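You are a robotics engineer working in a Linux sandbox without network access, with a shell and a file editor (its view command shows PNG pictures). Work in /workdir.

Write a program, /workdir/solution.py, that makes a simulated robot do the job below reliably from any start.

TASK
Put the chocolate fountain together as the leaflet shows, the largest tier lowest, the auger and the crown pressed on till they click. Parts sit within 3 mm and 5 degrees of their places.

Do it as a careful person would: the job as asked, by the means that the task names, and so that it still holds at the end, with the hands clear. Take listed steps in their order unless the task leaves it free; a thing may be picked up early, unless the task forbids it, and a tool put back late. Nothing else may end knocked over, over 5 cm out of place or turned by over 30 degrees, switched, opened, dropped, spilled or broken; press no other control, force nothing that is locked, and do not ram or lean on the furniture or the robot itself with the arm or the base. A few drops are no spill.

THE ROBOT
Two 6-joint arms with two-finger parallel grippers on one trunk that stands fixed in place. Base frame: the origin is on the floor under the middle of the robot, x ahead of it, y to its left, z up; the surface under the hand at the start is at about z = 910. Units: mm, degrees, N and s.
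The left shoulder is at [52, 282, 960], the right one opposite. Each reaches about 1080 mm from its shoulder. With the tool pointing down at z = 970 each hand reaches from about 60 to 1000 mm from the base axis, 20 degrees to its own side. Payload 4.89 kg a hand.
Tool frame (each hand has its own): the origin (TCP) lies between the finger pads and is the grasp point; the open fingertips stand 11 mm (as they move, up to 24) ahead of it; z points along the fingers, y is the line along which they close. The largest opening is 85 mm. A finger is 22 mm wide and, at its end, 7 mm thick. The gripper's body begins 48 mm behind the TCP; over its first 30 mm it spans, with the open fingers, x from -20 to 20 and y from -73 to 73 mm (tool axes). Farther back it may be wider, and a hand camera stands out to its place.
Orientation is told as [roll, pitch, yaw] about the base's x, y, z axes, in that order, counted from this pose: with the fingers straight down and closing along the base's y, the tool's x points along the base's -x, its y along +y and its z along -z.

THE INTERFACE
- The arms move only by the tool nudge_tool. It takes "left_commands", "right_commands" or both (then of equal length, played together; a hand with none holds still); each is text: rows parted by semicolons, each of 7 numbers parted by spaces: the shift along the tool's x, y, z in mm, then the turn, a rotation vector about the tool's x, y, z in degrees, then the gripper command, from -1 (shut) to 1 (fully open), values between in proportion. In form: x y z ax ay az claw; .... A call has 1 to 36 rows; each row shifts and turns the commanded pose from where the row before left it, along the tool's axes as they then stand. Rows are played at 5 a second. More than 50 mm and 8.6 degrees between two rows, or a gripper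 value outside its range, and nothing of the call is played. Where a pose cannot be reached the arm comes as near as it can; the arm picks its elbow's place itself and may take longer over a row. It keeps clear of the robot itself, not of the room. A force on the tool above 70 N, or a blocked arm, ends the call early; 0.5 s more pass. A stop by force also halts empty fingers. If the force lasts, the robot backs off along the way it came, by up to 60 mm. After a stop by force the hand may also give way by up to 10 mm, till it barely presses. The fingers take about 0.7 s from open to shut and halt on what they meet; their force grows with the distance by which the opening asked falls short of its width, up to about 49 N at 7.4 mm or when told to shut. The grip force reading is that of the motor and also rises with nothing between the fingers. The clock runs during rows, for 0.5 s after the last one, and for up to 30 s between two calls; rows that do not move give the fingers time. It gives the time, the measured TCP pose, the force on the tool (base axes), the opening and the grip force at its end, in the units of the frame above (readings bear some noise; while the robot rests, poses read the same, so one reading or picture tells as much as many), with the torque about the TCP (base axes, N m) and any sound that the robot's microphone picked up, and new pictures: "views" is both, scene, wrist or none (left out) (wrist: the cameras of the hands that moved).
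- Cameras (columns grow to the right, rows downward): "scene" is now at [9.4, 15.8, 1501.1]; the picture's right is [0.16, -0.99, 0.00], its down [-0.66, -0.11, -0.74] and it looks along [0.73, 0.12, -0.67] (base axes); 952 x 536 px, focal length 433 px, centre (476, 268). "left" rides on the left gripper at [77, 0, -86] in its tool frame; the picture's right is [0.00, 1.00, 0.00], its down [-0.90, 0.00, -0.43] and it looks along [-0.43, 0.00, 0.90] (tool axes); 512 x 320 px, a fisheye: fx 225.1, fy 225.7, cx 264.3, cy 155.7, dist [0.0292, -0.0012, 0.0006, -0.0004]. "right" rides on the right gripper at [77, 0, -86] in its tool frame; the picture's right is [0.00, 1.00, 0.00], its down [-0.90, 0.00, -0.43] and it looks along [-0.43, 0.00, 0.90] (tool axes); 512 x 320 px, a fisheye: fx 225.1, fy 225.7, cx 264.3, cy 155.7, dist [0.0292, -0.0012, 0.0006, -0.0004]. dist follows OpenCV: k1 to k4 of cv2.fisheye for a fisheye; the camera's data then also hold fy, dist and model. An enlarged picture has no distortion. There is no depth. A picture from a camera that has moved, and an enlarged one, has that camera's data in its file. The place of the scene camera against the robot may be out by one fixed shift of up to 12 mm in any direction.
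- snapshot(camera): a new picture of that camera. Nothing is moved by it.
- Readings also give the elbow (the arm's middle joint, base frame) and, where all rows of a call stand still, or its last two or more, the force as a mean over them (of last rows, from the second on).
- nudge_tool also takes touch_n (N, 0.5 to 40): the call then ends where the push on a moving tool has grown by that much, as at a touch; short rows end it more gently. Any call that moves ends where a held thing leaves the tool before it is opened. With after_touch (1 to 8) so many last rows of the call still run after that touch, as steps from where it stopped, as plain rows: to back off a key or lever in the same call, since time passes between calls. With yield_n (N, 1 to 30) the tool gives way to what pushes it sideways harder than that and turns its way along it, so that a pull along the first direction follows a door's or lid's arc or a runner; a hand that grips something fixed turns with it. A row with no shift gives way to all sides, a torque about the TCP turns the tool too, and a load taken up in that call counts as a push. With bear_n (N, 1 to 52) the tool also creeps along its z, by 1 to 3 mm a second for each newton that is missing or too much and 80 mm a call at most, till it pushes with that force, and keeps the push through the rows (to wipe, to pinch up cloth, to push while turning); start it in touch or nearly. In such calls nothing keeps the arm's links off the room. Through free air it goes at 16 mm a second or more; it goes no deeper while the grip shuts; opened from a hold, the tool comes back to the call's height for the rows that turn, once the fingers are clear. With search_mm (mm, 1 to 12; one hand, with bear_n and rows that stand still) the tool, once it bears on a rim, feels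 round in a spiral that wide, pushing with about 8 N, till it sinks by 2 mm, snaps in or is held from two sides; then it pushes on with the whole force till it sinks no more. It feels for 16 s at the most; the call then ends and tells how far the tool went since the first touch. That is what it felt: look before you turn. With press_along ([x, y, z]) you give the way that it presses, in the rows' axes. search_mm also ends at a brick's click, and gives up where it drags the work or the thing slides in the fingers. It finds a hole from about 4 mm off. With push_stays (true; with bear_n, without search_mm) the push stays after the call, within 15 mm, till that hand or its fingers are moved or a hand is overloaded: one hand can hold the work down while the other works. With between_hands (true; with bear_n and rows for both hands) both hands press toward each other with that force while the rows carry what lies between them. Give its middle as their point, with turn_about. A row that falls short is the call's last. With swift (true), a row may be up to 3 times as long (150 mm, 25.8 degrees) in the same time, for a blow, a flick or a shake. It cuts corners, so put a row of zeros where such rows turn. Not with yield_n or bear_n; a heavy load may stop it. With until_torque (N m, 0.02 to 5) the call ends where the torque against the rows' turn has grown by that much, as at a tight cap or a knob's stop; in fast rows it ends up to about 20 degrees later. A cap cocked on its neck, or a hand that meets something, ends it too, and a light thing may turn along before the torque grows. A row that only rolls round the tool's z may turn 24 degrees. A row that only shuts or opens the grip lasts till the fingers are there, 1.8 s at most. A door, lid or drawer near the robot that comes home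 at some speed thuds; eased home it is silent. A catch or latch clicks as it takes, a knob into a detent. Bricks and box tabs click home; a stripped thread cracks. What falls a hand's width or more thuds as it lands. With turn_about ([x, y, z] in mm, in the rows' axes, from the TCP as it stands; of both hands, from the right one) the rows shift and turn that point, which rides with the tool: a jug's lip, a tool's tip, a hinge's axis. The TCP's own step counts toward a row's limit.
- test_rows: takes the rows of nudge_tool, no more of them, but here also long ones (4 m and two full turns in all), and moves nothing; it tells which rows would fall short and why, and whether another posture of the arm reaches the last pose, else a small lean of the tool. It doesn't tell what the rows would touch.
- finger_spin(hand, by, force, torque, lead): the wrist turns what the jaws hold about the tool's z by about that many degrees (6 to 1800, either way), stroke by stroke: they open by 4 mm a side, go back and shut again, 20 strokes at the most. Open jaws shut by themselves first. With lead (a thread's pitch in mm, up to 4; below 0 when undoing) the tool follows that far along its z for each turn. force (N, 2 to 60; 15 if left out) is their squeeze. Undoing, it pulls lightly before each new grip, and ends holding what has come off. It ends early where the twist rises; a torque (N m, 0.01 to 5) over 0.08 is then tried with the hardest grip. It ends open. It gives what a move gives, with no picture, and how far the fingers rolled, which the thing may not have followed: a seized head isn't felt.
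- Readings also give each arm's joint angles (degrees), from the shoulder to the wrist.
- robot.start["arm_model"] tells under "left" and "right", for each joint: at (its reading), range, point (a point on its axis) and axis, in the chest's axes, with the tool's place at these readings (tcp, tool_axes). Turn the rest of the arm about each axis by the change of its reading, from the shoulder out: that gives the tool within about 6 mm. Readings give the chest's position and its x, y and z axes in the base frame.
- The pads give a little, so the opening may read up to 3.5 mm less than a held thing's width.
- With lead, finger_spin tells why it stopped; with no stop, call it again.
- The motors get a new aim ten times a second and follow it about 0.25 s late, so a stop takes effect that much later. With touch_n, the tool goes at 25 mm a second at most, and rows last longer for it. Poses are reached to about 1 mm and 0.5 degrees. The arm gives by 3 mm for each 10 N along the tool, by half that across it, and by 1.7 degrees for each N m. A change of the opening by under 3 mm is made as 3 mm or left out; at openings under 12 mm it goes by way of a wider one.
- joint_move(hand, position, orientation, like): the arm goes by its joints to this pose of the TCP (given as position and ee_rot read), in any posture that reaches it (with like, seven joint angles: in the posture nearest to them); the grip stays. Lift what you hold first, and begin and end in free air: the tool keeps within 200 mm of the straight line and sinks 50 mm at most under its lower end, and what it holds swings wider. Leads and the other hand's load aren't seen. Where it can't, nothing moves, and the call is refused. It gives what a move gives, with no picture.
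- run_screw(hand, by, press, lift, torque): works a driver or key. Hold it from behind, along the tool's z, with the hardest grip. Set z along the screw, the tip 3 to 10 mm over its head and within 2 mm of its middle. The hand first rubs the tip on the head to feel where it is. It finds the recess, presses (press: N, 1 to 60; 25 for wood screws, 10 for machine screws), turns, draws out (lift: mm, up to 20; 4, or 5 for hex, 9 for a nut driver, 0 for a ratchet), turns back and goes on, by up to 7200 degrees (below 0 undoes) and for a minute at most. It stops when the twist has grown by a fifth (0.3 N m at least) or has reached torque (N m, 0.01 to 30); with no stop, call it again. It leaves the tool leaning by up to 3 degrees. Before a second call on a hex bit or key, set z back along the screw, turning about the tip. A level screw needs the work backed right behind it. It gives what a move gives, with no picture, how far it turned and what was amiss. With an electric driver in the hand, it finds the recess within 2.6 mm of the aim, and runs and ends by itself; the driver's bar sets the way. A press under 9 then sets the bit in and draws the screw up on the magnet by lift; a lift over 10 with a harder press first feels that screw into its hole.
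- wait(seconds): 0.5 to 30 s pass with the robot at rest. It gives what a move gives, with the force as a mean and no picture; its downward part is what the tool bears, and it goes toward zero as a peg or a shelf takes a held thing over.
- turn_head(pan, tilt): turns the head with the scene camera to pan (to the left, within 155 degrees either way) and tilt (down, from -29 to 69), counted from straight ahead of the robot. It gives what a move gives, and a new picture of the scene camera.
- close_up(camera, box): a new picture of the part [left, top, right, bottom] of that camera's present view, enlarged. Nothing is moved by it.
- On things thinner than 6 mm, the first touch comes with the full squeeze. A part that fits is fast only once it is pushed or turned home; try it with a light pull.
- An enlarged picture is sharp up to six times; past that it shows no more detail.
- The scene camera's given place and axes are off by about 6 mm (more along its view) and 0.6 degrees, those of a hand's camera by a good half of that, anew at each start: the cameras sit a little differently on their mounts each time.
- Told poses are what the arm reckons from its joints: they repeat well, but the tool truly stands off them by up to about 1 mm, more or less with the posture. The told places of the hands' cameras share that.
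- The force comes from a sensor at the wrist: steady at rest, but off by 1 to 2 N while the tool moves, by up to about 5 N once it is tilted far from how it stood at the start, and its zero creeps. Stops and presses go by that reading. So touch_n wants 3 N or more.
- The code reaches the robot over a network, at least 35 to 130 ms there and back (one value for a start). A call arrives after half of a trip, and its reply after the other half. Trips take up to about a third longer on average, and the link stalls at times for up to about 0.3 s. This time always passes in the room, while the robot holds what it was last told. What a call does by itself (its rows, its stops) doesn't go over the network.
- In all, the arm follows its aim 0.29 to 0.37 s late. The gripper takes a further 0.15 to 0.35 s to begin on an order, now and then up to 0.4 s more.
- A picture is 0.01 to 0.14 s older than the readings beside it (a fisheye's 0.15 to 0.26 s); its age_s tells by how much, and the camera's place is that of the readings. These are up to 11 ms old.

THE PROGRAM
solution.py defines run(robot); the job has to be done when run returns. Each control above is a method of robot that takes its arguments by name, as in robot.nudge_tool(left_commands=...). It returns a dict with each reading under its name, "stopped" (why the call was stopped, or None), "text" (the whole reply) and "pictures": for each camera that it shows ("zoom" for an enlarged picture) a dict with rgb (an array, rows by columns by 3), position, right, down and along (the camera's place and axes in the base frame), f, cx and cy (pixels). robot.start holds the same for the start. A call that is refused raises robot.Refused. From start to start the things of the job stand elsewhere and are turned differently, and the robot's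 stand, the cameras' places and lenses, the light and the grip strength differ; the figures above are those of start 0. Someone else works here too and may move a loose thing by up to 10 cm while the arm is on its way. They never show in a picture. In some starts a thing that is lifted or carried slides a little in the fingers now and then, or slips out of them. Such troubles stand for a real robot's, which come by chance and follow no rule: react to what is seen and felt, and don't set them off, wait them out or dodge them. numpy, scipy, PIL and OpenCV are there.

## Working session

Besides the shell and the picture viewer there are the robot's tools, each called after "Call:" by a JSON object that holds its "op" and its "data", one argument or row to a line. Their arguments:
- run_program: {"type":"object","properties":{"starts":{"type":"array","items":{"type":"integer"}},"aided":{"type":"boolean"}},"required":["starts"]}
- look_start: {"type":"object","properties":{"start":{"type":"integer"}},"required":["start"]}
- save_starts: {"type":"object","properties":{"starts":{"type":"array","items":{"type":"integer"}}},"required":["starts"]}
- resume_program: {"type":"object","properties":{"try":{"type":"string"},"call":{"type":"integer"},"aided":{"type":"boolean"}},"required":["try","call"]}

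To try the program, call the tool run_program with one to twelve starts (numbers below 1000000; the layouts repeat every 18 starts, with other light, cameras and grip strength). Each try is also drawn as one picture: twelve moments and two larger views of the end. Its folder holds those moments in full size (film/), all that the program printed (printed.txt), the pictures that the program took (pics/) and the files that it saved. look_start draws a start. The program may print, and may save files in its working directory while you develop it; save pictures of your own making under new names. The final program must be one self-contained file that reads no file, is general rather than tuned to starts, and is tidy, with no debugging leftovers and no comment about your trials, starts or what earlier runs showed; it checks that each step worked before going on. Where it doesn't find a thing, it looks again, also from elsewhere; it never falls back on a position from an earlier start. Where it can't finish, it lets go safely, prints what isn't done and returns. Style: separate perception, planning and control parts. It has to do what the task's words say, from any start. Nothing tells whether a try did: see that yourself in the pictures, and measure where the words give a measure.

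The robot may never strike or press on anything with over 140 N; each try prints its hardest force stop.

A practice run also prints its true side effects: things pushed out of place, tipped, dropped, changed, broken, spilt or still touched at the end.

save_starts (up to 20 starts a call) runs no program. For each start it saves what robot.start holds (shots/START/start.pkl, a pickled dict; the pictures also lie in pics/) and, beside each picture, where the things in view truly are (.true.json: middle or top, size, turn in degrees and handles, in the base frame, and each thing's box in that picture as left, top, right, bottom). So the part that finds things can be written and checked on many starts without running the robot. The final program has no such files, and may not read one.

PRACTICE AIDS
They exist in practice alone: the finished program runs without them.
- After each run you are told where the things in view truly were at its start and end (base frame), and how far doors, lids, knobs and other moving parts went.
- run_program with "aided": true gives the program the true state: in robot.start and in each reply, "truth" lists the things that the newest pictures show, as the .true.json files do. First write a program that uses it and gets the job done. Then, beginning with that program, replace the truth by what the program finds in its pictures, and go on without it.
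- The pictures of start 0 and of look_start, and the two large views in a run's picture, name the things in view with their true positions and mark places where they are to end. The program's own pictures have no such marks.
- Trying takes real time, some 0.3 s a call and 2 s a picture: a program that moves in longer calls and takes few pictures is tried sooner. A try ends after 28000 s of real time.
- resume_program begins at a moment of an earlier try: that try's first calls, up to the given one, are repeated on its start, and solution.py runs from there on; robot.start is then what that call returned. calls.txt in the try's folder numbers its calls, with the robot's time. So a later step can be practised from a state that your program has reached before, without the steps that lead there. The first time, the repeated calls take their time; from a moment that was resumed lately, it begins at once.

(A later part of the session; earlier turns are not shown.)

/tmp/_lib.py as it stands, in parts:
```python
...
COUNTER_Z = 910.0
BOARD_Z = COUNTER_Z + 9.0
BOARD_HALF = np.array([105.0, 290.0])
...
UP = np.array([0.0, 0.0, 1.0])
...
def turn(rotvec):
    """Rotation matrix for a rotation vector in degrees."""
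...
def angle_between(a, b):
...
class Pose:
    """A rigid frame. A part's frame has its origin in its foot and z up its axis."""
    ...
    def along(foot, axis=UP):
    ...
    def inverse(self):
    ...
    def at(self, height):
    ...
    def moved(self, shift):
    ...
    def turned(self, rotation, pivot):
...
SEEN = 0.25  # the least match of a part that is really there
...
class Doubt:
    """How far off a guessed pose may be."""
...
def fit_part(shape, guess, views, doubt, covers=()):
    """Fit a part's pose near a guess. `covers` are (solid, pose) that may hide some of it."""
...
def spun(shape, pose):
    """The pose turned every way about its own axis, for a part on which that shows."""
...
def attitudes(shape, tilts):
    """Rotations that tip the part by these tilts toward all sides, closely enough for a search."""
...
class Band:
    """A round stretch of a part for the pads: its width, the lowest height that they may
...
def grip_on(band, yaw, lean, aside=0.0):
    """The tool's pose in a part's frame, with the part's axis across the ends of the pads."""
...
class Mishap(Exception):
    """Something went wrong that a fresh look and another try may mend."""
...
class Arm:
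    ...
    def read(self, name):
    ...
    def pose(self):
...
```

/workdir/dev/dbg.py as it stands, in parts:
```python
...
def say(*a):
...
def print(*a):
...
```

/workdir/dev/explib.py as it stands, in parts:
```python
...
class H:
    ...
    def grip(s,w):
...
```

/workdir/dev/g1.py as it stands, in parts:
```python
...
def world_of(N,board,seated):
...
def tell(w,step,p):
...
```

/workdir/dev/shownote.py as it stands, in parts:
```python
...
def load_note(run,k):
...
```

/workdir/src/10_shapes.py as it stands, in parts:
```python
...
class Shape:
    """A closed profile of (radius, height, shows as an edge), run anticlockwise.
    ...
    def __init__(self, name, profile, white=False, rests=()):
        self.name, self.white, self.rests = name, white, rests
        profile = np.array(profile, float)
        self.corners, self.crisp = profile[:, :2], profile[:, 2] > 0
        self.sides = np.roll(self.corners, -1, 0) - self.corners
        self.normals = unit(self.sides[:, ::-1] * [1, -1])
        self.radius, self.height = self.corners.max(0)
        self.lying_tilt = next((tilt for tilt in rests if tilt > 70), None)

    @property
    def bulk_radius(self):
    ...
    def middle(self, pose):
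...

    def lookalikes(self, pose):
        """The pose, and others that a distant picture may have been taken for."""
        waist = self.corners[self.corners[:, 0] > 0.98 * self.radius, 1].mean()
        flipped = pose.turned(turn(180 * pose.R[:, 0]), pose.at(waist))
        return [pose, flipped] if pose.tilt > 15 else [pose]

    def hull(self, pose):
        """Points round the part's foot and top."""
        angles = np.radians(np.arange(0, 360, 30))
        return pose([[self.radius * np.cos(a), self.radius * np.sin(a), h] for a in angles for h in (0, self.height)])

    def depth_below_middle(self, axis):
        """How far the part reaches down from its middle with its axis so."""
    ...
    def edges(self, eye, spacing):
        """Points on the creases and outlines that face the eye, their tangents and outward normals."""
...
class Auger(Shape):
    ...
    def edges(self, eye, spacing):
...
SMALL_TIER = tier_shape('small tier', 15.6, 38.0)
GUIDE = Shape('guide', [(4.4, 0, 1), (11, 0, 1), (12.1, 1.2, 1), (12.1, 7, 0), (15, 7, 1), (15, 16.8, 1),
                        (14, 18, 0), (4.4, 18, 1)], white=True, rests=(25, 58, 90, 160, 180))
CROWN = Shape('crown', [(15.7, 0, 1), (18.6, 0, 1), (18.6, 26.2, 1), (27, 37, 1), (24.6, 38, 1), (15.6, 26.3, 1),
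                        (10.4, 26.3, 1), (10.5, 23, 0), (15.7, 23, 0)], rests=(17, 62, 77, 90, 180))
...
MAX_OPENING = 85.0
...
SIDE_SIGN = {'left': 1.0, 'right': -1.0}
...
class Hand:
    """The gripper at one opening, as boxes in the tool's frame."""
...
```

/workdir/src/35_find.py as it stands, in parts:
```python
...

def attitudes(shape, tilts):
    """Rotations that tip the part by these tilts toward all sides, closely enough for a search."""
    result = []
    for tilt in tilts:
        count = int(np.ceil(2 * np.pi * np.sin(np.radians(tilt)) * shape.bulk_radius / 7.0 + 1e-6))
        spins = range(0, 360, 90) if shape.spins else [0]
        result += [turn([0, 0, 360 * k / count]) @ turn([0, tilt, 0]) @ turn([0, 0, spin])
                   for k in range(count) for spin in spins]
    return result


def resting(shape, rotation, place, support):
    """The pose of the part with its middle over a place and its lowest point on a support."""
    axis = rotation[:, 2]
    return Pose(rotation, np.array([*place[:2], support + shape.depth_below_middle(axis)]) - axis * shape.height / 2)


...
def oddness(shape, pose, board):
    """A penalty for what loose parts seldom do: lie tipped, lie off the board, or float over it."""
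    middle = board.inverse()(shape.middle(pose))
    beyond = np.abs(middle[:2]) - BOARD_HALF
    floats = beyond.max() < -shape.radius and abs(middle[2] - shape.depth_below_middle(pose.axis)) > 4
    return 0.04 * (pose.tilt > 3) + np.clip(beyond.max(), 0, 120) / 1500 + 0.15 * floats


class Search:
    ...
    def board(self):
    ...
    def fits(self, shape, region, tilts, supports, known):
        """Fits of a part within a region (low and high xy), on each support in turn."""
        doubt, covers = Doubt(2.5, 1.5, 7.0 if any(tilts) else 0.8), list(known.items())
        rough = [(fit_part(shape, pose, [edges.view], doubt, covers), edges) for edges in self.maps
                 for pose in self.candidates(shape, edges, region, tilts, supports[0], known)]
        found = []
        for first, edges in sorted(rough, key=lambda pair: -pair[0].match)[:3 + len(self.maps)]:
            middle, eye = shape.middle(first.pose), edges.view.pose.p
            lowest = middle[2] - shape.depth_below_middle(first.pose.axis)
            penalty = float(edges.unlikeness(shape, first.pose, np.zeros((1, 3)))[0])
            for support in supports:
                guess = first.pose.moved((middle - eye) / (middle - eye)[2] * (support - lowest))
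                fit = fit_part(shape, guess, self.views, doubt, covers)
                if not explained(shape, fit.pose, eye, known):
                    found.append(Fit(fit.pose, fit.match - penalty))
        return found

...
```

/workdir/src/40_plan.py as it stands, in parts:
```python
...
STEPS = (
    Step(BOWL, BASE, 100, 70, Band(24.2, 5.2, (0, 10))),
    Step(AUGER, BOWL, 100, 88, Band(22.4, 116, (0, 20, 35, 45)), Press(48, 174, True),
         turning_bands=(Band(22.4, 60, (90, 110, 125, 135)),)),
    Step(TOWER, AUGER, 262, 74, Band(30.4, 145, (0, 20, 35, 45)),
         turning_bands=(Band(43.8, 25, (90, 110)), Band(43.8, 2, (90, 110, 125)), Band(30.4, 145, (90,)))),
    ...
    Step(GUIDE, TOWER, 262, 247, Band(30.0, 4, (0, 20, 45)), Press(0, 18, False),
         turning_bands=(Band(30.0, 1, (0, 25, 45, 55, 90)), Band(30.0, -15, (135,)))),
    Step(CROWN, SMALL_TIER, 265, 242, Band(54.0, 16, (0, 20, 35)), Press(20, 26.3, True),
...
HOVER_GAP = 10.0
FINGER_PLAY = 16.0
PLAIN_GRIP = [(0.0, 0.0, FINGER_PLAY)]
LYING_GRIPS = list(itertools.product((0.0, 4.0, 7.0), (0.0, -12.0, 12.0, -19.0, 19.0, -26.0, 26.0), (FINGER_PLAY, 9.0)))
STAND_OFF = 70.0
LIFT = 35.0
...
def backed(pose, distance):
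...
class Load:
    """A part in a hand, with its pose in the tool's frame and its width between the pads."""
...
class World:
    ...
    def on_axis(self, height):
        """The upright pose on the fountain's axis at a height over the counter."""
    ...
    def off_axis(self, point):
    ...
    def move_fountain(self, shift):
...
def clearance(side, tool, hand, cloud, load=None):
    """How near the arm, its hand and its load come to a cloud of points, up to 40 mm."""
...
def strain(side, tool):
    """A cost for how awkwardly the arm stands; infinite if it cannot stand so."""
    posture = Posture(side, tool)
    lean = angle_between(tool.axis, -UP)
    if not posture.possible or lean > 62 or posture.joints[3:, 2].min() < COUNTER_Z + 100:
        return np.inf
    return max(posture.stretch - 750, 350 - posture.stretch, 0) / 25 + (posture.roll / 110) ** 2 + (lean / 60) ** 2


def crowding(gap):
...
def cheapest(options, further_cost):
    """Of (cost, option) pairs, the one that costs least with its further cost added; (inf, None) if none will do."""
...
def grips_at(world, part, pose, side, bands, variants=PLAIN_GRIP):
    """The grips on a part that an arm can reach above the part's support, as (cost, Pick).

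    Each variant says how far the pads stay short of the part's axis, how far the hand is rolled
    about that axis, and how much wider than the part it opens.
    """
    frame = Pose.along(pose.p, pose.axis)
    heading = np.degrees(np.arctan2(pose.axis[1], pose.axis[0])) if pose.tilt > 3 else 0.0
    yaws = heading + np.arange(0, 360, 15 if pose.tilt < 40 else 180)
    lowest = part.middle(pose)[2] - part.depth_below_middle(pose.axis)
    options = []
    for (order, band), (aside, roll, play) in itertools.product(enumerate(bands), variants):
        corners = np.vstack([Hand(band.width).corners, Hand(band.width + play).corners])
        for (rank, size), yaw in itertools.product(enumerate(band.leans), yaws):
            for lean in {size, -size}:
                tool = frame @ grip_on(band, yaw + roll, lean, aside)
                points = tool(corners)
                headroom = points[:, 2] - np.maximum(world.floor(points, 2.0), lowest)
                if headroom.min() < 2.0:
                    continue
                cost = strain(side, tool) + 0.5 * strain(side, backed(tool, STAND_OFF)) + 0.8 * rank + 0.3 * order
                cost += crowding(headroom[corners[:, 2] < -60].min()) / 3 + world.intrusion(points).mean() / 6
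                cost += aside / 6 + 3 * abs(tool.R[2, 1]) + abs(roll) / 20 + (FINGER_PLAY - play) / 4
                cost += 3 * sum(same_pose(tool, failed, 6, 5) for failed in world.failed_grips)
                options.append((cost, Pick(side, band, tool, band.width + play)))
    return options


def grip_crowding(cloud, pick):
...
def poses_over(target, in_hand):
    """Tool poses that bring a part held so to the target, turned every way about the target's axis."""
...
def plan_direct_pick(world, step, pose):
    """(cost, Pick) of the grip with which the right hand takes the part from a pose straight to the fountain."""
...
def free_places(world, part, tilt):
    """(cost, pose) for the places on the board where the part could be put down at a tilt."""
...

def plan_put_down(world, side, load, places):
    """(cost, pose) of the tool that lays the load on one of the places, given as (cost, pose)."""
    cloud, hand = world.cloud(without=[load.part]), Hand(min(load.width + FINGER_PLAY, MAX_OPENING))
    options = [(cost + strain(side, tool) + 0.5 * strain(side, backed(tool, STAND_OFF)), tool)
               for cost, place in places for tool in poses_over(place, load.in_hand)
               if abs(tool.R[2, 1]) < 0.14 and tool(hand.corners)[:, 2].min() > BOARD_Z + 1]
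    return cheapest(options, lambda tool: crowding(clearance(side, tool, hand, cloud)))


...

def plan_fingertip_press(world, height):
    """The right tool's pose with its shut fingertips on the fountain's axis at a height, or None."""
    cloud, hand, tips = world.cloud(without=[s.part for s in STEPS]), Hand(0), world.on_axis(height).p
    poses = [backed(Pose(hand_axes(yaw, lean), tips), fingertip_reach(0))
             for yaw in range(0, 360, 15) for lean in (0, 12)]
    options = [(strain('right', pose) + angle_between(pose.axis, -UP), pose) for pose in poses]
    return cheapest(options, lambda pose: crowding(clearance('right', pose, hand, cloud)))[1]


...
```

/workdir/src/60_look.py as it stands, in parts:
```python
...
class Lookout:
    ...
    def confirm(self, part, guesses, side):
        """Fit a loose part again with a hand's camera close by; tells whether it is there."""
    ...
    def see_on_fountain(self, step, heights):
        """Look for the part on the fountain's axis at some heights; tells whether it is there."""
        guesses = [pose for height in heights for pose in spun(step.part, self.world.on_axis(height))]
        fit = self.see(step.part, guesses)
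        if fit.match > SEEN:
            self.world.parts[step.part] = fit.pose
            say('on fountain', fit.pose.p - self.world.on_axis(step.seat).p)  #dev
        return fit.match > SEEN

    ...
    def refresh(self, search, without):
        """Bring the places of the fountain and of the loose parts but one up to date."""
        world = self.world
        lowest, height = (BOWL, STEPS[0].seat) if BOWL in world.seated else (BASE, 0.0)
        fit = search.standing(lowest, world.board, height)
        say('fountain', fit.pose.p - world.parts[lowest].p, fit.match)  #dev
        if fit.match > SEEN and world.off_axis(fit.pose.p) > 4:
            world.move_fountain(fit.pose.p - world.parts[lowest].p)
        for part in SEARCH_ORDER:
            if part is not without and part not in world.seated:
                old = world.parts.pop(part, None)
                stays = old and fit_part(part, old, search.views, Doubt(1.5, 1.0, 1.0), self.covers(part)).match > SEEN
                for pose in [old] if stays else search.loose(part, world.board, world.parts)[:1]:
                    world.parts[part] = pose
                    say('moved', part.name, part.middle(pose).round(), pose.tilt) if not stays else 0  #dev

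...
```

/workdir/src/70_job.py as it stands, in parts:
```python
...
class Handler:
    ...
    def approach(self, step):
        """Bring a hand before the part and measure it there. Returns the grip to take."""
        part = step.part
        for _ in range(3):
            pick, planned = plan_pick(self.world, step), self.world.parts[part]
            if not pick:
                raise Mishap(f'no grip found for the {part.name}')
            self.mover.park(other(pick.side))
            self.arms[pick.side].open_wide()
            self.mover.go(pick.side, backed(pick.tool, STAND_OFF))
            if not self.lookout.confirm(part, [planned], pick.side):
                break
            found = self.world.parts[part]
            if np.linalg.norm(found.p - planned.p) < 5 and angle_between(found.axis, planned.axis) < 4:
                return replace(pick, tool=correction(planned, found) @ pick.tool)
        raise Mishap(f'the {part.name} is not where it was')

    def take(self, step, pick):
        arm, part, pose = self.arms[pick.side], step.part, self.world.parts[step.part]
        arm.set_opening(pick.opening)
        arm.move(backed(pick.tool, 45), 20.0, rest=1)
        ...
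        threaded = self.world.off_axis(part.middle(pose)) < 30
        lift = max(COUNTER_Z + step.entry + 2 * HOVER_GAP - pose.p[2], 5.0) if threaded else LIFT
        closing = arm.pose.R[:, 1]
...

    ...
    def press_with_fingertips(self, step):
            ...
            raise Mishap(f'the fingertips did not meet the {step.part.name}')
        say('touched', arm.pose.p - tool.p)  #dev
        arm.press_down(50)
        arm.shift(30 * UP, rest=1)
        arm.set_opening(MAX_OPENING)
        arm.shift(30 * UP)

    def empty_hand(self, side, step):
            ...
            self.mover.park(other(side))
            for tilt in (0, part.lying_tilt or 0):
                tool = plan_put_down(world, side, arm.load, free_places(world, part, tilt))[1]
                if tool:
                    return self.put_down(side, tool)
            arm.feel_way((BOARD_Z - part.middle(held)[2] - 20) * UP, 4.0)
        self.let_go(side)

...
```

View /workdir/pics/a.png

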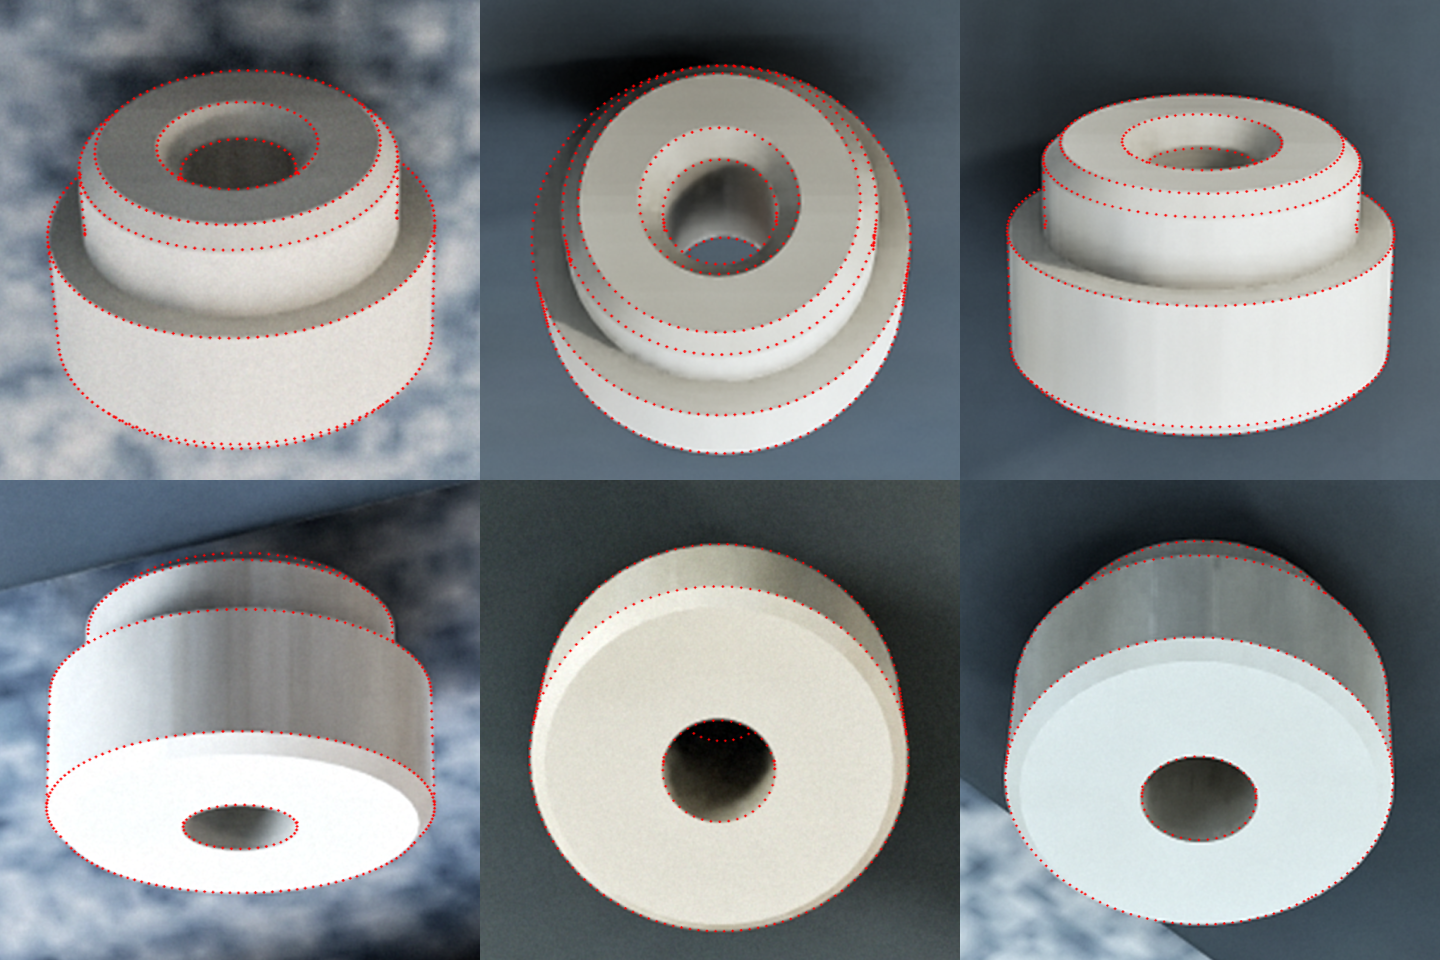

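```bash
cd /workdir; python3 - <<'E'
f='src/10_shapes.py';s=open(f).read()
a='''GUIDE = Shape('guide', [(4.4, 0, 1), (11, 0, 1), (12.1, 1.2, 1), (12.1, 7, 0), (15, 7, 1), (15, 16.8, 1),
                        (14, 18, 0), (4.4, 18, 1)], white=True, rests=(25, 58, 90, 160, 180))'''
b='''GUIDE = Shape('guide', [(6.1, 0, 1), (10.8, 0, 1), (12.1, 1.3, 1), (12.1, 7, 0), (15, 7, 1), (15, 16.8, 1),
                        (14, 18, 0), (4.4, 18, 1), (4.4, 2.2, 1)], white=True, rests=(25, 58, 90, 160, 180))'''
assert a in s
open(f,'w').write(s.replace(a,b))
E
cat > dev/g4.py <<'E'
exec(open('/workdir/dev/shownote.py').read().split("if __name__")[0])
name=sys.argv[1]
for log in sorted(glob.glob('runs/02[2-6]*/log.txt')):
    run=log.split('/')[1]
    for l in open(log):
        if 'confirm '+name not in l: continue
        k=int(l.split('#')[1].split()[0]);N=load_note(run,k);S=N['part'];V=N['views']
        if not V: continue
        cov=N['hands']+[(s,p) for s,p in N['parts'].items() if s is not S]
        t=time.time();mid=S.middle(N['guess'])
        G=[N['guess']]+[Pose(R,mid-R[:,2]*S.height/2) for R in attitudes(S,(0,*S.rests))]
        F=sorted([fit_part(S,g,V,Doubt(3,1.5,5),cov) for g in G],key=lambda f:-f.match)
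        b=F[0];o=next((f for f in F if angle_between(f.pose.axis,b.pose.axis)>20),b)
        print(run,k,'rec t%.0f'%N['fit'].tilt,'best t%.0f m %.2f'%(b.pose.tilt,b.match),'diff %.0f'%angle_between(b.pose.axis,N['fit'].axis),'other t%.0f m %.2f'%(o.pose.tilt,o.match),'margin %.2f'%(b.match-o.match),'%.1fs'%(time.time()-t),flush=True)
E
export OMP_NUM_THREADS=1; (python3 dev/g4.py guide > /tmp/g4a.txt &  python3 dev/g4.py crown > /tmp/g4b.txt; wait); cat /tmp/g4a.txt /tmp/g4b.txt | cut -c5-
```

```text
start216 36 rec t26 best t26 m 0.68 diff 0 other t9 m 0.31 margin 0.36 2.5s
start216 37 rec t26 best t26 m 0.69 diff 0 other t54 m 0.26 margin 0.43 2.6s
start217 34 rec t0 best t1 m 0.69 diff 1 other t51 m 0.37 margin 0.32 2.6s
start218 26 rec t0 best t0 m 0.57 diff 0 other t60 m 0.35 margin 0.22 2.3s
start220 33 rec t0 best t0 m 0.70 diff 0 other t53 m 0.37 margin 0.32 2.6s
start220 34 rec t0 best t1 m 0.50 diff 1 other t46 m 0.30 margin 0.20 2.5s
start220 35 rec t0 best t1 m 0.73 diff 0 other t48 m 0.39 margin 0.33 2.5s
start221 29 rec t0 best t1 m 0.79 diff 1 other t50 m 0.40 margin 0.40 2.6s
start222 31 rec t0 best t1 m 0.52 diff 1 other t33 m 0.33 margin 0.18 2.6s
start222 32 rec t0 best t1 m 0.63 diff 1 other t179 m 0.30 margin 0.32 2.6s
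start223 39 rec t0 best t2 m 0.37 diff 2 other t37 m 0.26 margin 0.11 2.7s
start225 39 rec t0 best t1 m 0.51 diff 1 other t65 m 0.30 margin 0.21 2.5s
start227 35 rec t57 best t57 m 0.52 diff 0 other t28 m 0.18 margin 0.34 2.5s
start227 36 rec t58 best t58 m 0.58 diff 0 other t22 m 0.24 margin 0.34 2.6s
start227 37 rec t58 best t58 m 0.54 diff 0 other t31 m 0.24 margin 0.30 2.7s
start227 38 rec t0 best t0 m 0.67 diff 0 other t26 m 0.32 margin 0.35 2.6s
start227 39 rec t0 best t1 m 0.85 diff 0 other t26 m 0.40 margin 0.45 2.7s
start227 40 rec t0 best t1 m 0.70 diff 0 other t55 m 0.33 margin 0.37 2.8s
start228 29 rec t0 best t1 m 0.81 diff 1 other t50 m 0.41 margin 0.40 2.8s
start230 30 rec t0 best t1 m 0.48 diff 1 other t34 m 0.30 margin 0.18 2.8s
start232 31 rec t0 best t0 m 0.50 diff 0 other t58 m 0.32 margin 0.18 2.8s
start1015 42 rec t0 best t1 m 0.47 diff 1 other t29 m 0.30 margin 0.17 3.0s
start1051 39 rec t0 best t1 m 0.58 diff 1 other t34 m 0.37 margin 0.22 2.9s
start1051 40 rec t0 best t1 m 0.50 diff 1 other t53 m 0.29 margin 0.21 2.8s
start1123 32 rec t0 best t1 m 0.68 diff 1 other t62 m 0.34 margin 0.33 2.8s
start223 35 rec t2 best t2 m 0.47 diff 0 other t49 m 0.26 margin 0.21 2.6s
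start223 36 rec t2 best t2 m 0.48 diff 0 other t34 m 0.29 margin 0.19 2.5s
start306 28 rec t26 best t26 m 0.68 diff 0 other t16 m 0.33 margin 0.34 2.5s
start306 29 rec t26 best t26 m 0.62 diff 0 other t18 m 0.25 margin 0.38 2.6s
start307 29 rec t0 best t1 m 0.70 diff 1 other t22 m 0.38 margin 0.32 2.6s
start308 27 rec t0 best t0 m 0.57 diff 0 other t57 m 0.31 margin 0.26 2.4s
start309 30 rec t5 best t1 m 0.49 diff 4 other t23 m 0.34 margin 0.15 2.5s
start309 31 rec t4 best t1 m 0.50 diff 5 other t54 m 0.29 margin 0.21 2.5s
start310 33 rec t0 best t1 m 0.50 diff 0 other t34 m 0.33 margin 0.17 2.6s
start311 35 rec t0 best t1 m 0.55 diff 1 other t26 m 0.41 margin 0.14 2.6s
start312 34 rec t0 best t1 m 0.45 diff 1 other t29 m 0.31 margin 0.14 2.7s
start312 35 rec t2 best t2 m 0.44 diff 0 other t45 m 0.28 margin 0.16 2.6s
start314 27 rec t2 best t2 m 0.59 diff 0 other t25 m 0.41 margin 0.18 2.5s
start317 26 rec t58 best t58 m 0.54 diff 0 other t26 m 0.18 margin 0.36 2.5s
start317 27 rec t58 best t58 m 0.48 diff 0 other t28 m 0.21 margin 0.27 2.6s
start317 28 rec t0 best t1 m 0.66 diff 1 other t48 m 0.40 margin 0.26 2.5s
start319 28 rec t0 best t1 m 0.82 diff 0 other t180 m 0.37 margin 0.45 2.5s
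start319 29 rec t0 best t0 m 0.76 diff 0 other t50 m 0.37 margin 0.39 2.5s
start319 30 rec t0 best t1 m 0.67 diff 1 other t54 m 0.35 margin 0.32 2.6s
start319 31 rec t0 best t1 m 0.81 diff 0 other t33 m 0.40 margin 0.42 2.6s
start319 32 rec t0 best t1 m 0.79 diff 0 other t179 m 0.36 margin 0.42 2.6s
start321 34 rec t89 best t90 m 0.54 diff 1 other t89 m 0.37 margin 0.17 2.5s
start321 35 rec t89 best t89 m 0.56 diff 1 other t90 m 0.37 margin 0.19 2.6s
start321 36 rec t89 best t90 m 0.65 diff 1 other t90 m 0.58 margin 0.07 1.8s
start321 37 rec t90 best t90 m 0.40 diff 0 other t51 m 0.29 margin 0.11 2.6s
start321 38 rec t89 best t90 m 0.65 diff 1 other t90 m 0.59 margin 0.06 1.8s
start321 39 rec t89 best t90 m 0.65 diff 1 other t90 m 0.59 margin 0.06 1.9s
start321 40 rec t41 best t90 m 0.58 diff 129 other t84 m 0.35 margin 0.24 2.4s
start321 41 rec t41 best t90 m 0.58 diff 129 other t83 m 0.33 margin 0.25 2.5s
start321 42 rec t43 best t90 m 0.74 diff 132 other t90 m 0.54 margin 0.20 1.9s
start321 48 rec t0 best t0 m 0.51 diff 0 other t25 m 0.40 margin 0.10 2.7s
start323 34 rec t0 best t1 m 0.61 diff 1 other t56 m 0.30 margin 0.31 2.4s
start216 42 rec t0 best t0 m 0.62 diff 0 other t59 m 0.17 margin 0.45 8.4s
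start217 39 rec t0 best t0 m 0.52 diff 0 other t78 m 0.19 margin 0.32 8.9s
start218 31 rec t0 best t1 m 0.54 diff 0 other t64 m 0.16 margin 0.38 9.0s
start218 32 rec t0 best t0 m 0.44 diff 0 other t81 m 0.17 margin 0.27 9.2s
start220 40 rec t0 best t0 m 0.55 diff 0 other t63 m 0.15 margin 0.40 9.3s
start221 34 rec t0 best t0 m 0.65 diff 0 other t85 m 0.18 margin 0.47 9.4s
start222 37 rec t0 best t1 m 0.55 diff 1 other t80 m 0.16 margin 0.39 9.8s
start222 38 rec t0 best t0 m 0.51 diff 0 other t89 m 0.16 margin 0.35 9.0s
start223 44 rec t0 best t0 m 0.43 diff 0 other t81 m 0.16 margin 0.27 8.6s
start225 44 rec t0 best t0 m 0.42 diff 0 other t90 m 0.17 margin 0.25 8.8s
start227 45 rec t0 best t0 m 0.41 diff 1 other t83 m 0.15 margin 0.26 8.8s
start228 34 rec t0 best t0 m 0.64 diff 0 other t78 m 0.18 margin 0.45 8.4s
start230 37 rec t3 best t55 m 0.10 diff 53 other t89 m 0.07 margin 0.03 8.9s
start230 38 rec t0 best t0 m 0.46 diff 0 other t78 m 0.16 margin 0.30 8.9s
start230 39 rec t0 best t0 m 0.44 diff 0 other t80 m 0.18 margin 0.27 8.8s
start232 36 rec t0 best t0 m 0.43 diff 0 other t89 m 0.16 margin 0.27 8.7s
start1015 47 rec t0 best t0 m 0.39 diff 0 other t85 m 0.16 margin 0.23 8.9s
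start1051 45 rec t0 best t0 m 0.41 diff 0 other t73 m 0.17 margin 0.25 9.4s
start1123 39 rec t0 best t0 m 0.55 diff 0 other t86 m 0.17 margin 0.38 8.9s
start223 43 rec t0 best t0 m 0.43 diff 0 other t89 m 0.20 margin 0.24 8.8s
start306 34 rec t0 best t0 m 0.47 diff 0 other t61 m 0.16 margin 0.31 9.0s
start307 34 rec t0 best t0 m 0.54 diff 0 other t78 m 0.19 margin 0.35 9.0s
start308 32 rec t0 best t0 m 0.69 diff 0 other t64 m 0.16 margin 0.53 8.3s
start308 33 rec t0 best t0 m 0.55 diff 0 other t90 m 0.15 margin 0.40 8.6s
start309 38 rec t0 best t0 m 0.50 diff 0 other t59 m 0.19 margin 0.31 7.6s
start310 41 rec t0 best t0 m 0.50 diff 0 other t60 m 0.18 margin 0.32 8.0s
start310 42 rec t0 best t0 m 0.50 diff 0 other t60 m 0.18 margin 0.32 8.2s
start311 40 rec t0 best t0 m 0.44 diff 0 other t81 m 0.20 margin 0.25 8.3s
start311 41 rec t0 best t1 m 0.56 diff 0 other t90 m 0.17 margin 0.39 7.9s
start311 42 rec t0 best t0 m 0.49 diff 0 other t88 m 0.17 margin 0.33 7.8s
start312 42 rec t0 best t0 m 0.51 diff 0 other t86 m 0.17 margin 0.34 7.8s
start312 43 rec t1 best t1 m 0.51 diff 0 other t78 m 0.17 margin 0.34 7.9s
start314 34 rec t0 best t0 m 0.48 diff 0 other t80 m 0.20 margin 0.28 8.0s
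start317 33 rec t0 best t0 m 0.60 diff 0 other t78 m 0.13 margin 0.47 8.2s
start317 34 rec t0 best t0 m 0.44 diff 0 other t86 m 0.17 margin 0.27 7.9s
start319 37 rec t0 best t0 m 0.57 diff 0 other t59 m 0.20 margin 0.37 7.7s
start321 53 rec t0 best t0 m 0.46 diff 0 other t89 m 0.21 margin 0.25 8.4s
start321 62 rec t2 best t2 m 0.61 diff 0 other t54 m 0.18 margin 0.44 9.8s
start321 69 rec t2 best t2 m 0.58 diff 0 other t56 m 0.17 margin 0.41 10.4s
start321 77 rec t2 best t2 m 0.58 diff 0 other t54 m 0.18 margin 0.39 10.1s
start321 84 rec t2 best t2 m 0.53 diff 0 other t54 m 0.19 margin 0.35 10.4s
start321 91 rec t2 best t2 m 0.61 diff 0 other t55 m 0.18 margin 0.43 10.1s
start323 39 rec t20 best t20 m 0.53 diff 0 other t14 m 0.21 margin 0.32 8.5s
start323 40 rec t20 best t20 m 0.54 diff 0 other t57 m 0.19 margin 0.36 8.7s
start323 41 rec t0 best t0 m 0.49 diff 0 other t79 m 0.18 margin 0.31 9.4s
```

```bash
cd /workdir; grep -h touched runs/02[1-6]*/log.txt | sed 's/.*touched//' | tr -d '[]' | awk '{print $3}' | sort -n | tr '\n' ' '; echo; cat > dev/g5.py <<'E'
exec(open('/workdir/dev/shownote.py').read().split("if __name__")[0])
for log in sorted(glob.glob('runs/02[2-6]*/log.txt')):
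    run=log.split('/')[1];out=[]
    for l in open(log):
        if 'see guide' not in l and 'held guide' not in l: continue
        k=int(l.split('#')[1].split()[0]);N=load_note(run,k);S=N['part'];V=N['views']
        cov=N['hands']+[(s,p) for s,p in N['parts'].items() if s is not S]
        p=N['fit'];q=p.turned(turn(180*p.R[:,0]),p.at(11.9))
        a,b=(fit_part(S,g,V,Doubt(2.5,2.3,3),cov) for g in (p,q))
        out.append('%s %.2f/%.2f'%(N['tag'],a.match,b.match))
    print(run[4:],*out,sep='  ',flush=True)
E
python3 dev/g5.py
```

```text
-1.82 -1.78 -1.34 -1.18 -1.12 -1.09 -1.03 -1.02 -0.99 -0.97 -0.91 -0.78 -0.71 -0.7 -0.69 -0.69 -0.59 -0.58 -0.55 -0.54 -0.54 -0.52 -0.5 -0.49 -0.47 -0.44 -0.44 -0.42 -0.4 -0.39 -0.38 -0.38 -0.38 -0.32 -0.32 -0.31 -0.31 -0.31 -0.24 -0.22 -0.21 -0.21 -0.2 -0.2 -0.2 -0.13 -0.12 -0.11 -0.08 -0.08 -0.05 -0. 0.01 0.09 0.09 0.1 0.18 0.27 0.27 0.28 0.4 0.45 0.5 0.51 5.89 
start216  held 0.43/0.28  see 0.67/0.28  see 0.56/0.25
start217  held 0.62/0.23  see 0.72/0.32  see 0.73/0.35
start218  held 0.49/0.27  see 0.69/0.31  see 0.62/0.29
start220  held 0.56/0.22  see 0.65/0.26  see 0.64/0.28
start221  held 0.49/0.19  see 0.62/0.26  see 0.61/0.29
start222  held 0.54/0.22  see 0.72/0.32  see 0.68/0.33
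start223  held 0.50/0.20  see 0.64/0.27  see 0.56/0.26
start225  held 0.56/0.20  see 0.68/0.28  see 0.54/0.26
start227  held 0.58/0.23  see 0.75/0.32  see 0.67/0.32
start228  held 0.55/0.24  see 0.75/0.32  see 0.68/0.32
start230  held 0.53/0.19  held 0.50/0.23  see 0.69/0.30  see 0.59/0.27
start232  held 0.55/0.24  see 0.63/0.26  see 0.62/0.29
start223
start1015  held 0.49/0.22  see 0.74/0.31  see 0.54/0.27
start1051  held 0.50/0.21  see 0.73/0.30  see 0.71/0.33
start1123  held 0.53/0.22  held 0.57/0.22  see 0.67/0.27  see 0.63/0.29
start223  held 0.50/0.21  held 0.51/0.22  see 0.66/0.28  see 0.49/0.24
start306  held 0.51/0.30  see 0.66/0.28  see 0.63/0.30
start307  held 0.62/0.25  see 0.76/0.33  see 0.77/0.37
start308  held 0.55/0.29  see 0.75/0.34  see 0.57/0.26
start309  held 0.56/0.21  held 0.57/0.22  see 0.75/0.33  see 0.70/0.33
start310  held 0.52/0.24  held 0.52/0.23  see 0.50/0.20  see 0.79/0.36  see 0.72/0.34
start311  held 0.53/0.19  see 0.74/0.32  see 0.68/0.31
start312  held 0.46/0.18  held 0.53/0.20  see 0.60/0.24  see 0.58/0.26
start314  held 0.54/0.21  held 0.56/0.22  see 0.75/0.33  see 0.68/0.31
start317  held 0.54/0.23  see 0.61/0.26  see 0.62/0.27
start319  held 0.46/0.20  see 0.80/0.35  see 0.55/0.28
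start321  held 0.26/0.19  held 0.26/0.23  see 0.34/0.48  held 0.37/0.56  see 0.53/0.60  see 0.51/0.60
start323  held 0.44/0.25  see 0.72/0.33  see 0.49/0.23
```

```bash
cd /workdir; python3 - <<'E'
def rep(a,b):
    global s
    assert s.count(a)==1,(s.count(a),a)
    s=s.replace(a,b)
f='src/10_shapes.py';s=open(f).read()
rep('''        self.lying_tilt = next((tilt for tilt in rests if tilt > 70), None)
''','''        self.lying_tilt = next((tilt for tilt in rests if tilt > 70), None)
        self.tumbles = 180 in rests
''')
rep('''    def lookalikes(self, pose):
        """The pose, and others that a distant picture may have been taken for."""
        waist = self.corners[self.corners[:, 0] > 0.98 * self.radius, 1].mean()
        flipped = pose.turned(turn(180 * pose.R[:, 0]), pose.at(waist))
        return [pose, flipped] if pose.tilt > 15 else [pose]
''','''    def attitudes(self, tilts):
        """Rotations that tip the part by these tilts toward all sides, closely enough for a search."""
        result = []
        for tilt in tilts:
            count = int(np.ceil(2 * np.pi * np.sin(np.radians(tilt)) * self.bulk_radius / 7.0 + 1e-6))
            spins = range(0, 360, 90) if self.spins else [0]
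            result += [turn([0, 0, 360 * k / count]) @ turn([0, tilt, 0]) @ turn([0, 0, spin])
                       for k in range(count) for spin in spins]
        return result

    def flipped(self, pose):
        """The pose turned end for end, with the part's widest stretch where it was."""
        waist = self.corners[self.corners[:, 0] > 0.98 * self.radius, 1].mean()
        return pose.turned(turn(180 * pose.R[:, 0]), pose.at(waist))

    def lookalikes(self, pose):
        """The pose, and others that a distant picture may have been taken for."""
        poses = [pose, self.flipped(pose)] if pose.tilt > 15 or self.tumbles else [pose]
        rotations = self.attitudes((0, *self.rests)) if self.tumbles else []
        return poses + [pose.turned(rotation @ pose.R.T, self.middle(pose)) for rotation in rotations]
''')
rep('''    def hull(self, pose):''','''    def bottom(self, pose):
        """The height of the part's lowest point."""
        return self.middle(pose)[2] - self.depth_below_middle(pose.axis)

    def hull(self, pose):''')
open(f,'w').write(s)

f='src/35_find.py';s=open(f).read()
old=s[s.index('def attitudes('):s.index('def resting(')]
rep(old,'')
rep('attitudes(shape, tilts)','shape.attitudes(tilts)')
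rep('''            middle, eye = shape.middle(first.pose), edges.view.pose.p
            lowest = middle[2] - shape.depth_below_middle(first.pose.axis)
''','''            eye = edges.view.pose.p
            sight = shape.middle(first.pose) - eye
''')
rep('''first.pose.moved((middle - eye) / (middle - eye)[2] * (support - lowest))''','''first.pose.moved(sight / sight[2] * (support - shape.bottom(first.pose)))''')
rep('''    middle = board.inverse()(shape.middle(pose))
    beyond = np.abs(middle[:2]) - BOARD_HALF
    floats = beyond.max() < -shape.radius and abs(middle[2] - shape.depth_below_middle(pose.axis)) > 4
''','''    beyond = np.abs(board.inverse()(shape.middle(pose))[:2]) - BOARD_HALF
    floats = beyond.max() < -shape.radius and abs(shape.bottom(pose) - BOARD_Z) > 4
''')
open(f,'w').write(s)

f='src/40_plan.py';s=open(f).read()
rep('''    lowest = part.middle(pose)[2] - part.depth_below_middle(pose.axis)
    options = []''','''    lowest, options = part.bottom(pose), []''')
rep('''PLAIN_GRIP = [(0.0, 0.0, FINGER_PLAY)]
LYING_GRIPS = list(itertools.product((0.0, 4.0, 7.0), (0.0, -12.0, 12.0, -19.0, 19.0, -26.0, 26.0), (FINGER_PLAY, 9.0)))
''','''PLAIN_GRIP = [(0, 0, FINGER_PLAY)]
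SHALLOW_GRIPS = [(aside, 0, FINGER_PLAY) for aside in (0, 4, 7)]
ALL_GRIPS = list(itertools.product((0, 4, 7), (0, -12, 12, -19, 19, -26, 26), (FINGER_PLAY, 9)))
MAX_LEAN = 62.0
''')
rep('''lean > 62 or''','''lean > MAX_LEAN or''')
old=s[s.index('def plan_put_down('):s.index('def plan_fingertip_press(')]
new='''def plan_put_down(world, side, load, places, drop=0.0):
    """(cost, pose) of the tool that lays the load on one of the places, given as (cost, pose).

    Where the hand would meet the board first, it may let go from up to `drop` higher.
    """
    cloud, hand = world.cloud(without=[load.part]), Hand(min(load.width + FINGER_PLAY, MAX_OPENING))
    options = []
    for cost, place in places:
        for tool in poses_over(place, load.in_hand):
            rise = max(BOARD_Z + 1 - tool(hand.corners)[:, 2].min(), 0)
            if abs(tool.R[2, 1]) < 0.14 + drop / 100 and rise <= drop:
                tool = tool.moved(rise * UP)
                options.append((cost + rise + strain(side, tool) + 0.5 * strain(side, backed(tool, STAND_OFF)), tool))
    return cheapest(options, lambda tool: crowding(clearance(side, tool, hand, cloud)))


def plan_set_aside(world, side, load, tilt):
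    """The tool's pose for getting rid of a load that is now held at a tilt, or None."""
    part = load.part
    for drop, rest in itertools.product((0.0, 25.0), (0, part.lying_tilt or 0, tilt)):
        tool = plan_put_down(world, side, load, free_places(world, part, rest), drop)[1]
        if tool:
            return tool
    return None


def onward_cost(world, step, pose):
    """What it costs to go on with the part from a pose: to the fountain, or to standing it upright."""
    cost = plan_direct_pick(world, step, pose)[0]
    if cost < np.inf or pose.tilt < 1:
        return cost
    cloud = world.cloud(without=[step.part])
    picks = [(cost, pick) for side in SIDE_SIGN
             for cost, pick in grips_at(world, step.part, pose, side, (step.band, *step.turning_bands), SHALLOW_GRIPS)
             if angle_between(pick.tool.axis, -pose.axis) < MAX_LEAN]
    return 10 + cheapest(picks, lambda pick: grip_crowding(cloud, pick))[0]


def plan_pick(world, step):
    """The grip that brings the part on best: straight to the fountain if that can be done, else to a place
    on the board from where it can go on, else flat onto the board. None if there is no such grip."""
    part, pose = step.part, world.parts[step.part]
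    direct = plan_direct_pick(world, step, pose)[1]
    if direct:
        return direct
    cloud, bands = world.cloud(without=[part]), (step.band, *step.turning_bands)
    variants = ALL_GRIPS if 40 < pose.tilt < 140 else PLAIN_GRIP
    picks = [(cost + grip_crowding(cloud, pick), pick) for side in SIDE_SIGN
             for cost, pick in grips_at(world, part, pose, side, bands, variants) if cost < np.inf]
    for tilt, onward in ((0, True), (part.lying_tilt, True), (part.lying_tilt, False)):
        places = free_places(world, part, tilt) if tilt is not None else []
        if onward:
            places = [(cost + onward_cost(world, step, place), place) for cost, place in places]
        places = sorted((pair for pair in places if pair[0] < np.inf), key=lambda pair: pair[0])[:30]

        @functools.cache
        def put_down(pick):
            return plan_put_down(world, pick.side, Load(part, pick.tool.inverse() @ pose, pick.band.width), places)

        pick = cheapest(picks, lambda pick: put_down(pick)[0])[1]
        if pick:
            return replace(pick, put_down=put_down(pick)[1])
    return None


'''
rep(old,new)
open(f,'w').write(s)

f='src/60_look.py';s=open(f).read()
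rep('''        guesses = [pose for height in heights for pose in spun(step.part, self.world.on_axis(height))]
''','''        guesses = [pose for height in heights for pose in spun(step.part, self.world.on_axis(height))]
        guesses += [step.part.flipped(pose) for pose in guesses if step.part.tumbles]
''')
rep('''        say('fountain', fit.pose.p - world.parts[lowest].p, fit.match)  #dev
        if fit.match > SEEN and world.off_axis(fit.pose.p) > 4:
            world.move_fountain(fit.pose.p - world.parts[lowest].p)
''','''        foot = fit.pose.p + self.shifts_at_fountain['scene']
        say('fountain', foot - world.parts[lowest].p, fit.match)  #dev
        if fit.match > SEEN and world.off_axis(foot) > 4:
            world.move_fountain(foot - world.parts[lowest].p)
''')
open(f,'w').write(s)

f='src/70_job.py';s=open(f).read()
rep('''self.lookout.confirm(part, [planned], pick.side)''','''self.lookout.confirm(part, part.lookalikes(planned) if part.tumbles else [planned], pick.side)''')
rep('''2 * HOVER_GAP - pose.p[2], 5.0)''','''2 * HOVER_GAP - part.bottom(pose), 5.0)''')
rep('''        say('touched', arm.pose.p - tool.p)  #dev
''','''        say('touched', arm.pose.p - tool.p)  #dev
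        if arm.pose.p[2] > tool.p[2] + 4:
            raise Mishap(f'the {step.part.name} stands higher than it looks')
''')
rep('''            for tilt in (0, part.lying_tilt or 0):
                tool = plan_put_down(world, side, arm.load, free_places(world, part, tilt))[1]
                if tool:
                    return self.put_down(side, tool)
''','''            tool = plan_set_aside(world, side, arm.load, held.tilt)
            if tool:
                return self.put_down(side, tool)
''')
open(f,'w').write(s)
E
cat > dev/g6.py <<'E'
exec(open('/workdir/dev/g1.py').read().split("if __name__=='__main__':\n  B")[0])
B=Pose(turn([0,0,1]),np.array([521,48,919.]))
def chain(w,step,pose):
    w.parts[step.part]=pose;print(step.part.name,step.part.middle(pose).round(),pose.axis)
    for k in range(5):
        t=time.time();p=plan_pick(w,step);print('   %.0fs'%(time.time()-t),end='');tell(w,step,p)
        if not p or not p.put_down: return p is not None
        w.parts[step.part]=p.put_down@p.tool.inverse()@w.parts[step.part]
if __name__=='__main__':
  for k in (35,37):
    N=load_note('026_start321',k);w=world_of(N,B,6);chain(w,STEPS[6],N['fit'])
  chain(w,STEPS[6],resting(GUIDE,turn([0,180,0]),[520,100],BOARD_Z))
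  chain(w,STEPS[6],GUIDE.flipped(w.on_axis(248)))
  chain(w,STEPS[6],resting(GUIDE,turn([0,180,0]),[650,100],COUNTER_Z))
  w.parts[GUIDE]=w.on_axis(247);w.seated.append(GUIDE)
  chain(w,STEPS[7],resting(CROWN,turn([0,180,0]),[520,100],BOARD_Z))
  for h in (0,90,180): chain(w,STEPS[7],resting(CROWN,turn([0,0,h])@turn([0,77,0]),[520,100],BOARD_Z))
E
python3 dev/g6.py
```

```text
guide [643. 219. 925.] [1.   0.04 0.02]
   17s   left 30.0 1 open 46.0 lean 90 roll -0 tool [ 0.02  0.   -1.  ] put (array([472.6,  86.8, 934. ]), array([ 0.87, -0.5 ,  0.  ]))
   3s   left 30.0 4 open 46.0 lean 45 roll 0 tool [-0.61  0.35 -0.71] put (array([523.01, -66.98, 919.  ]), array([-0., -0.,  1.]))
   0s   right 30.0 4 open 46.0 lean 0 roll 0 tool [ 0.  0. -1.] put None
guide [ 483. -116.  933.] [ 0.86 -0.51  0.01]
   17s   left 30.0 1 open 46.0 lean 90 roll 0 tool [ 0. -0. -1.] put (array([472.6,  86.8, 934. ]), array([ 0.87, -0.5 ,  0.  ]))
   3s   left 30.0 4 open 46.0 lean 45 roll 0 tool [-0.61  0.35 -0.71] put (array([523.01, -66.98, 919.  ]), array([-0., -0.,  1.]))
   0s   right 30.0 4 open 46.0 lean 0 roll 0 tool [ 0.  0. -1.] put None
guide [520. 100. 928.] [ 0.  0. -1.]
   14s  none
guide [ 502. -344. 1173.] [ 0. -0. -1.]
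   14s  none
guide [650. 100. 919.] [ 0.  0. -1.]
   15s  none
crown [520. 100. 938.] [ 0.  0. -1.]
   13s   left 37.2 -8 open 53.2 lean 135 roll 0 tool [ 0.2  -0.68 -0.71] put (array([473.76, -83.71, 937.12]), array([0.49, 0.84, 0.22]))
   0s   right 54.0 16 open 70.0 lean 35 roll -0 tool [-0.33 -0.58 -0.74] put None
crown [520. 100. 941.] [0.97 0.   0.22]
   5s   left 54.0 22 open 70.0 lean 45 roll 0 tool [-0.53  0.   -0.85] put (array([522.13, -16.99, 919.  ]), array([-0.,  0.,  1.]))
   0s   right 54.0 16 open 70.0 lean 0 roll 0 tool [ 0.  0. -1.] put None
crown [520. 100. 941.] [0.   0.97 0.22]
   7s   left 54.0 22 open 70.0 lean 45 roll 0 tool [-0.   -0.53 -0.85] put (array([480.4,  82.3, 919. ]), array([ 0., -0.,  1.]))
   0s   right 54.0 16 open 70.0 lean 0 roll 0 tool [ 0.  0. -1.] put None
crown [520. 100. 941.] [-0.97  0.    0.22]
   0s   right 54.0 16 open 70.0 lean 35 roll 0 tool [ 0.67 -0.   -0.74] put None
```

```bash
cd /workdir; sed -i 's/Band(30.0, -15, (135,))/Band(30.0, -16, (135,))/' src/40_plan.py; python3 - <<'E'
s=open('/workdir/dev/g6.py').read()
s=s.replace("  for k in (35,37):\n    N=load_note('026_start321',k);w=world_of(N,B,6);chain(w,STEPS[6],N['fit'])","  N=load_note('026_start321',35);w=world_of(N,B,6)")
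s=s.split("  w.parts[GUIDE]=w.on_axis(247)")[0]
open('/workdir/dev/g6.py','w').write(s)
E
python3 dev/g6.py
```

```text
guide [520. 100. 928.] [ 0.  0. -1.]
   15s  none
guide [ 502. -344. 1173.] [ 0. -0. -1.]
   14s  none
guide [650. 100. 919.] [ 0.  0. -1.]
   14s  none
```

```bash
cd /workdir; cat > dev/g7.py <<'E'
exec(open('/workdir/dev/g1.py').read().split("if __name__=='__main__':\n  B")[0])
B=Pose(turn([0,0,1]),np.array([521,48,919.]))
N=load_note('026_start321',35);w=world_of(N,B,6);step=STEPS[6]
pose=resting(GUIDE,turn([0,180,0]),[520,100],BOARD_Z);w.parts[GUIDE]=pose
for low in (-15,-16,-17,-18):
  for lean in (135,128,122,145):
    band=Band(30.,low,(lean,))
    tool=Pose.along(pose.p,pose.axis)@grip_on(band,0,lean)
    P=tool(np.vstack([Hand(30).corners,Hand(46).corners]));k=P[:,2].argmin()
    O=[o for s in SIDE_SIGN for o in grips_at(w,GUIDE,pose,s,[band]) if o[0]<np.inf]
    L=Load(GUIDE,tool.inverse()@pose,30)
    lying=resting(GUIDE,turn([0,90,0]),[520,100],BOARD_Z)
    hs=[t(Hand(46).corners)[:,2].min()-BOARD_Z for t in poses_over(lying,L.in_hand) if abs(t.R[2,1])<.14]
    print(low,lean,'headroom %.1f'%(P[k,2]-BOARD_Z),tool.inverse()(P[k]),len(O),np.round(hs,1),plan_put_down(w,'left',L,free_places(w,GUIDE,90)[:30])[0])
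E
python3 dev/g7.py
```

```text
-15 135 headroom 1.9 [-11.    15.    23.25] 0 [   0.2 -192.4] inf
-15 128 headroom 2.1 [-11.    15.    23.25] 4 [   0.5 -209.5] inf
-15 122 headroom 2.7 [-11.    15.    23.25] 3 [   0.9 -221.5] inf
-15 145 headroom 2.4 [-11.    15.    23.25] 8 [ -14.1 -162.8] inf
-16 135 headroom 2.9 [-11.    15.    23.25] 8 [   0.2 -192.4] inf
-16 128 headroom 3.1 [-11.    15.    23.25] 4 [   0.5 -209.5] inf
-16 122 headroom 3.7 [-11.    15.    23.25] 3 [   0.9 -221.5] inf
-16 145 headroom 3.4 [-11.    15.    23.25] 8 [ -14.1 -162.8] inf
-17 135 headroom 3.9 [-11.    15.    23.25] 8 [   0.2 -192.4] inf
-17 128 headroom 4.1 [-11.    15.    23.25] 4 [   0.5 -209.5] inf
-17 122 headroom 4.7 [-11.    15.    23.25] 3 [   0.9 -221.5] inf
-17 145 headroom 4.4 [-11.    15.    23.25] 8 [ -14.1 -162.8] inf
-18 135 headroom 4.9 [-11.    15.    23.25] 8 [   0.2 -192.4] inf
-18 128 headroom 5.1 [-11.    15.    23.25] 4 [   0.5 -209.5] inf
-18 122 headroom 5.7 [-11.    15.    23.25] 3 [   0.9 -221.5] inf
-18 145 headroom 5.4 [-11.    15.    23.25] 8 [ -14.1 -162.8] inf
```

```bash
cd /workdir; python3 - <<'E'
def rep(a,b):
    global s
    assert s.count(a)==1,(s.count(a),a)
    s=s.replace(a,b)
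f='src/40_plan.py';s=open(f).read()
rep('places, drop=0.0)','places, drop=3.0)')
rep('0.14 + drop / 100 and','0.14 and')
rep('itertools.product((0.0, 25.0),','itertools.product((3.0, 25.0),')
open(f,'w').write(s)
E
python3 dev/g6.py
```

```text
guide [520. 100. 928.] [ 0.  0. -1.]
   14s   left 30.0 -16 open 46.0 lean 135 roll 0 tool [-0.2   0.68 -0.71] put (array([472.27,  32.3 , 934.79]), array([1., 0., 0.]))
   3s   left 30.0 4 open 46.0 lean 45 roll 0 tool [-0.71 -0.   -0.71] put (array([523.01, -66.98, 919.  ]), array([ 0., -0.,  1.]))
   0s   right 30.0 4 open 46.0 lean 0 roll 0 tool [ 0.  0. -1.] put None
guide [ 502. -344. 1173.] [ 0. -0. -1.]
   13s   right 30.0 -16 open 46.0 lean 135 roll 0 tool [-0.68 -0.2  -0.71] put (array([512.59,  78.49, 934.79]), array([ 0.87,  0.5 , -0.  ]))
   2s   left 30.0 4 open 46.0 lean 45 roll -0 tool [-0.61 -0.35 -0.71] put (array([523.01, -66.98, 919.  ]), array([ 0., -0.,  1.]))
   0s   right 30.0 4 open 46.0 lean 0 roll 0 tool [ 0.  0. -1.] put None
guide [650. 100. 919.] [ 0.  0. -1.]
   14s  none
```

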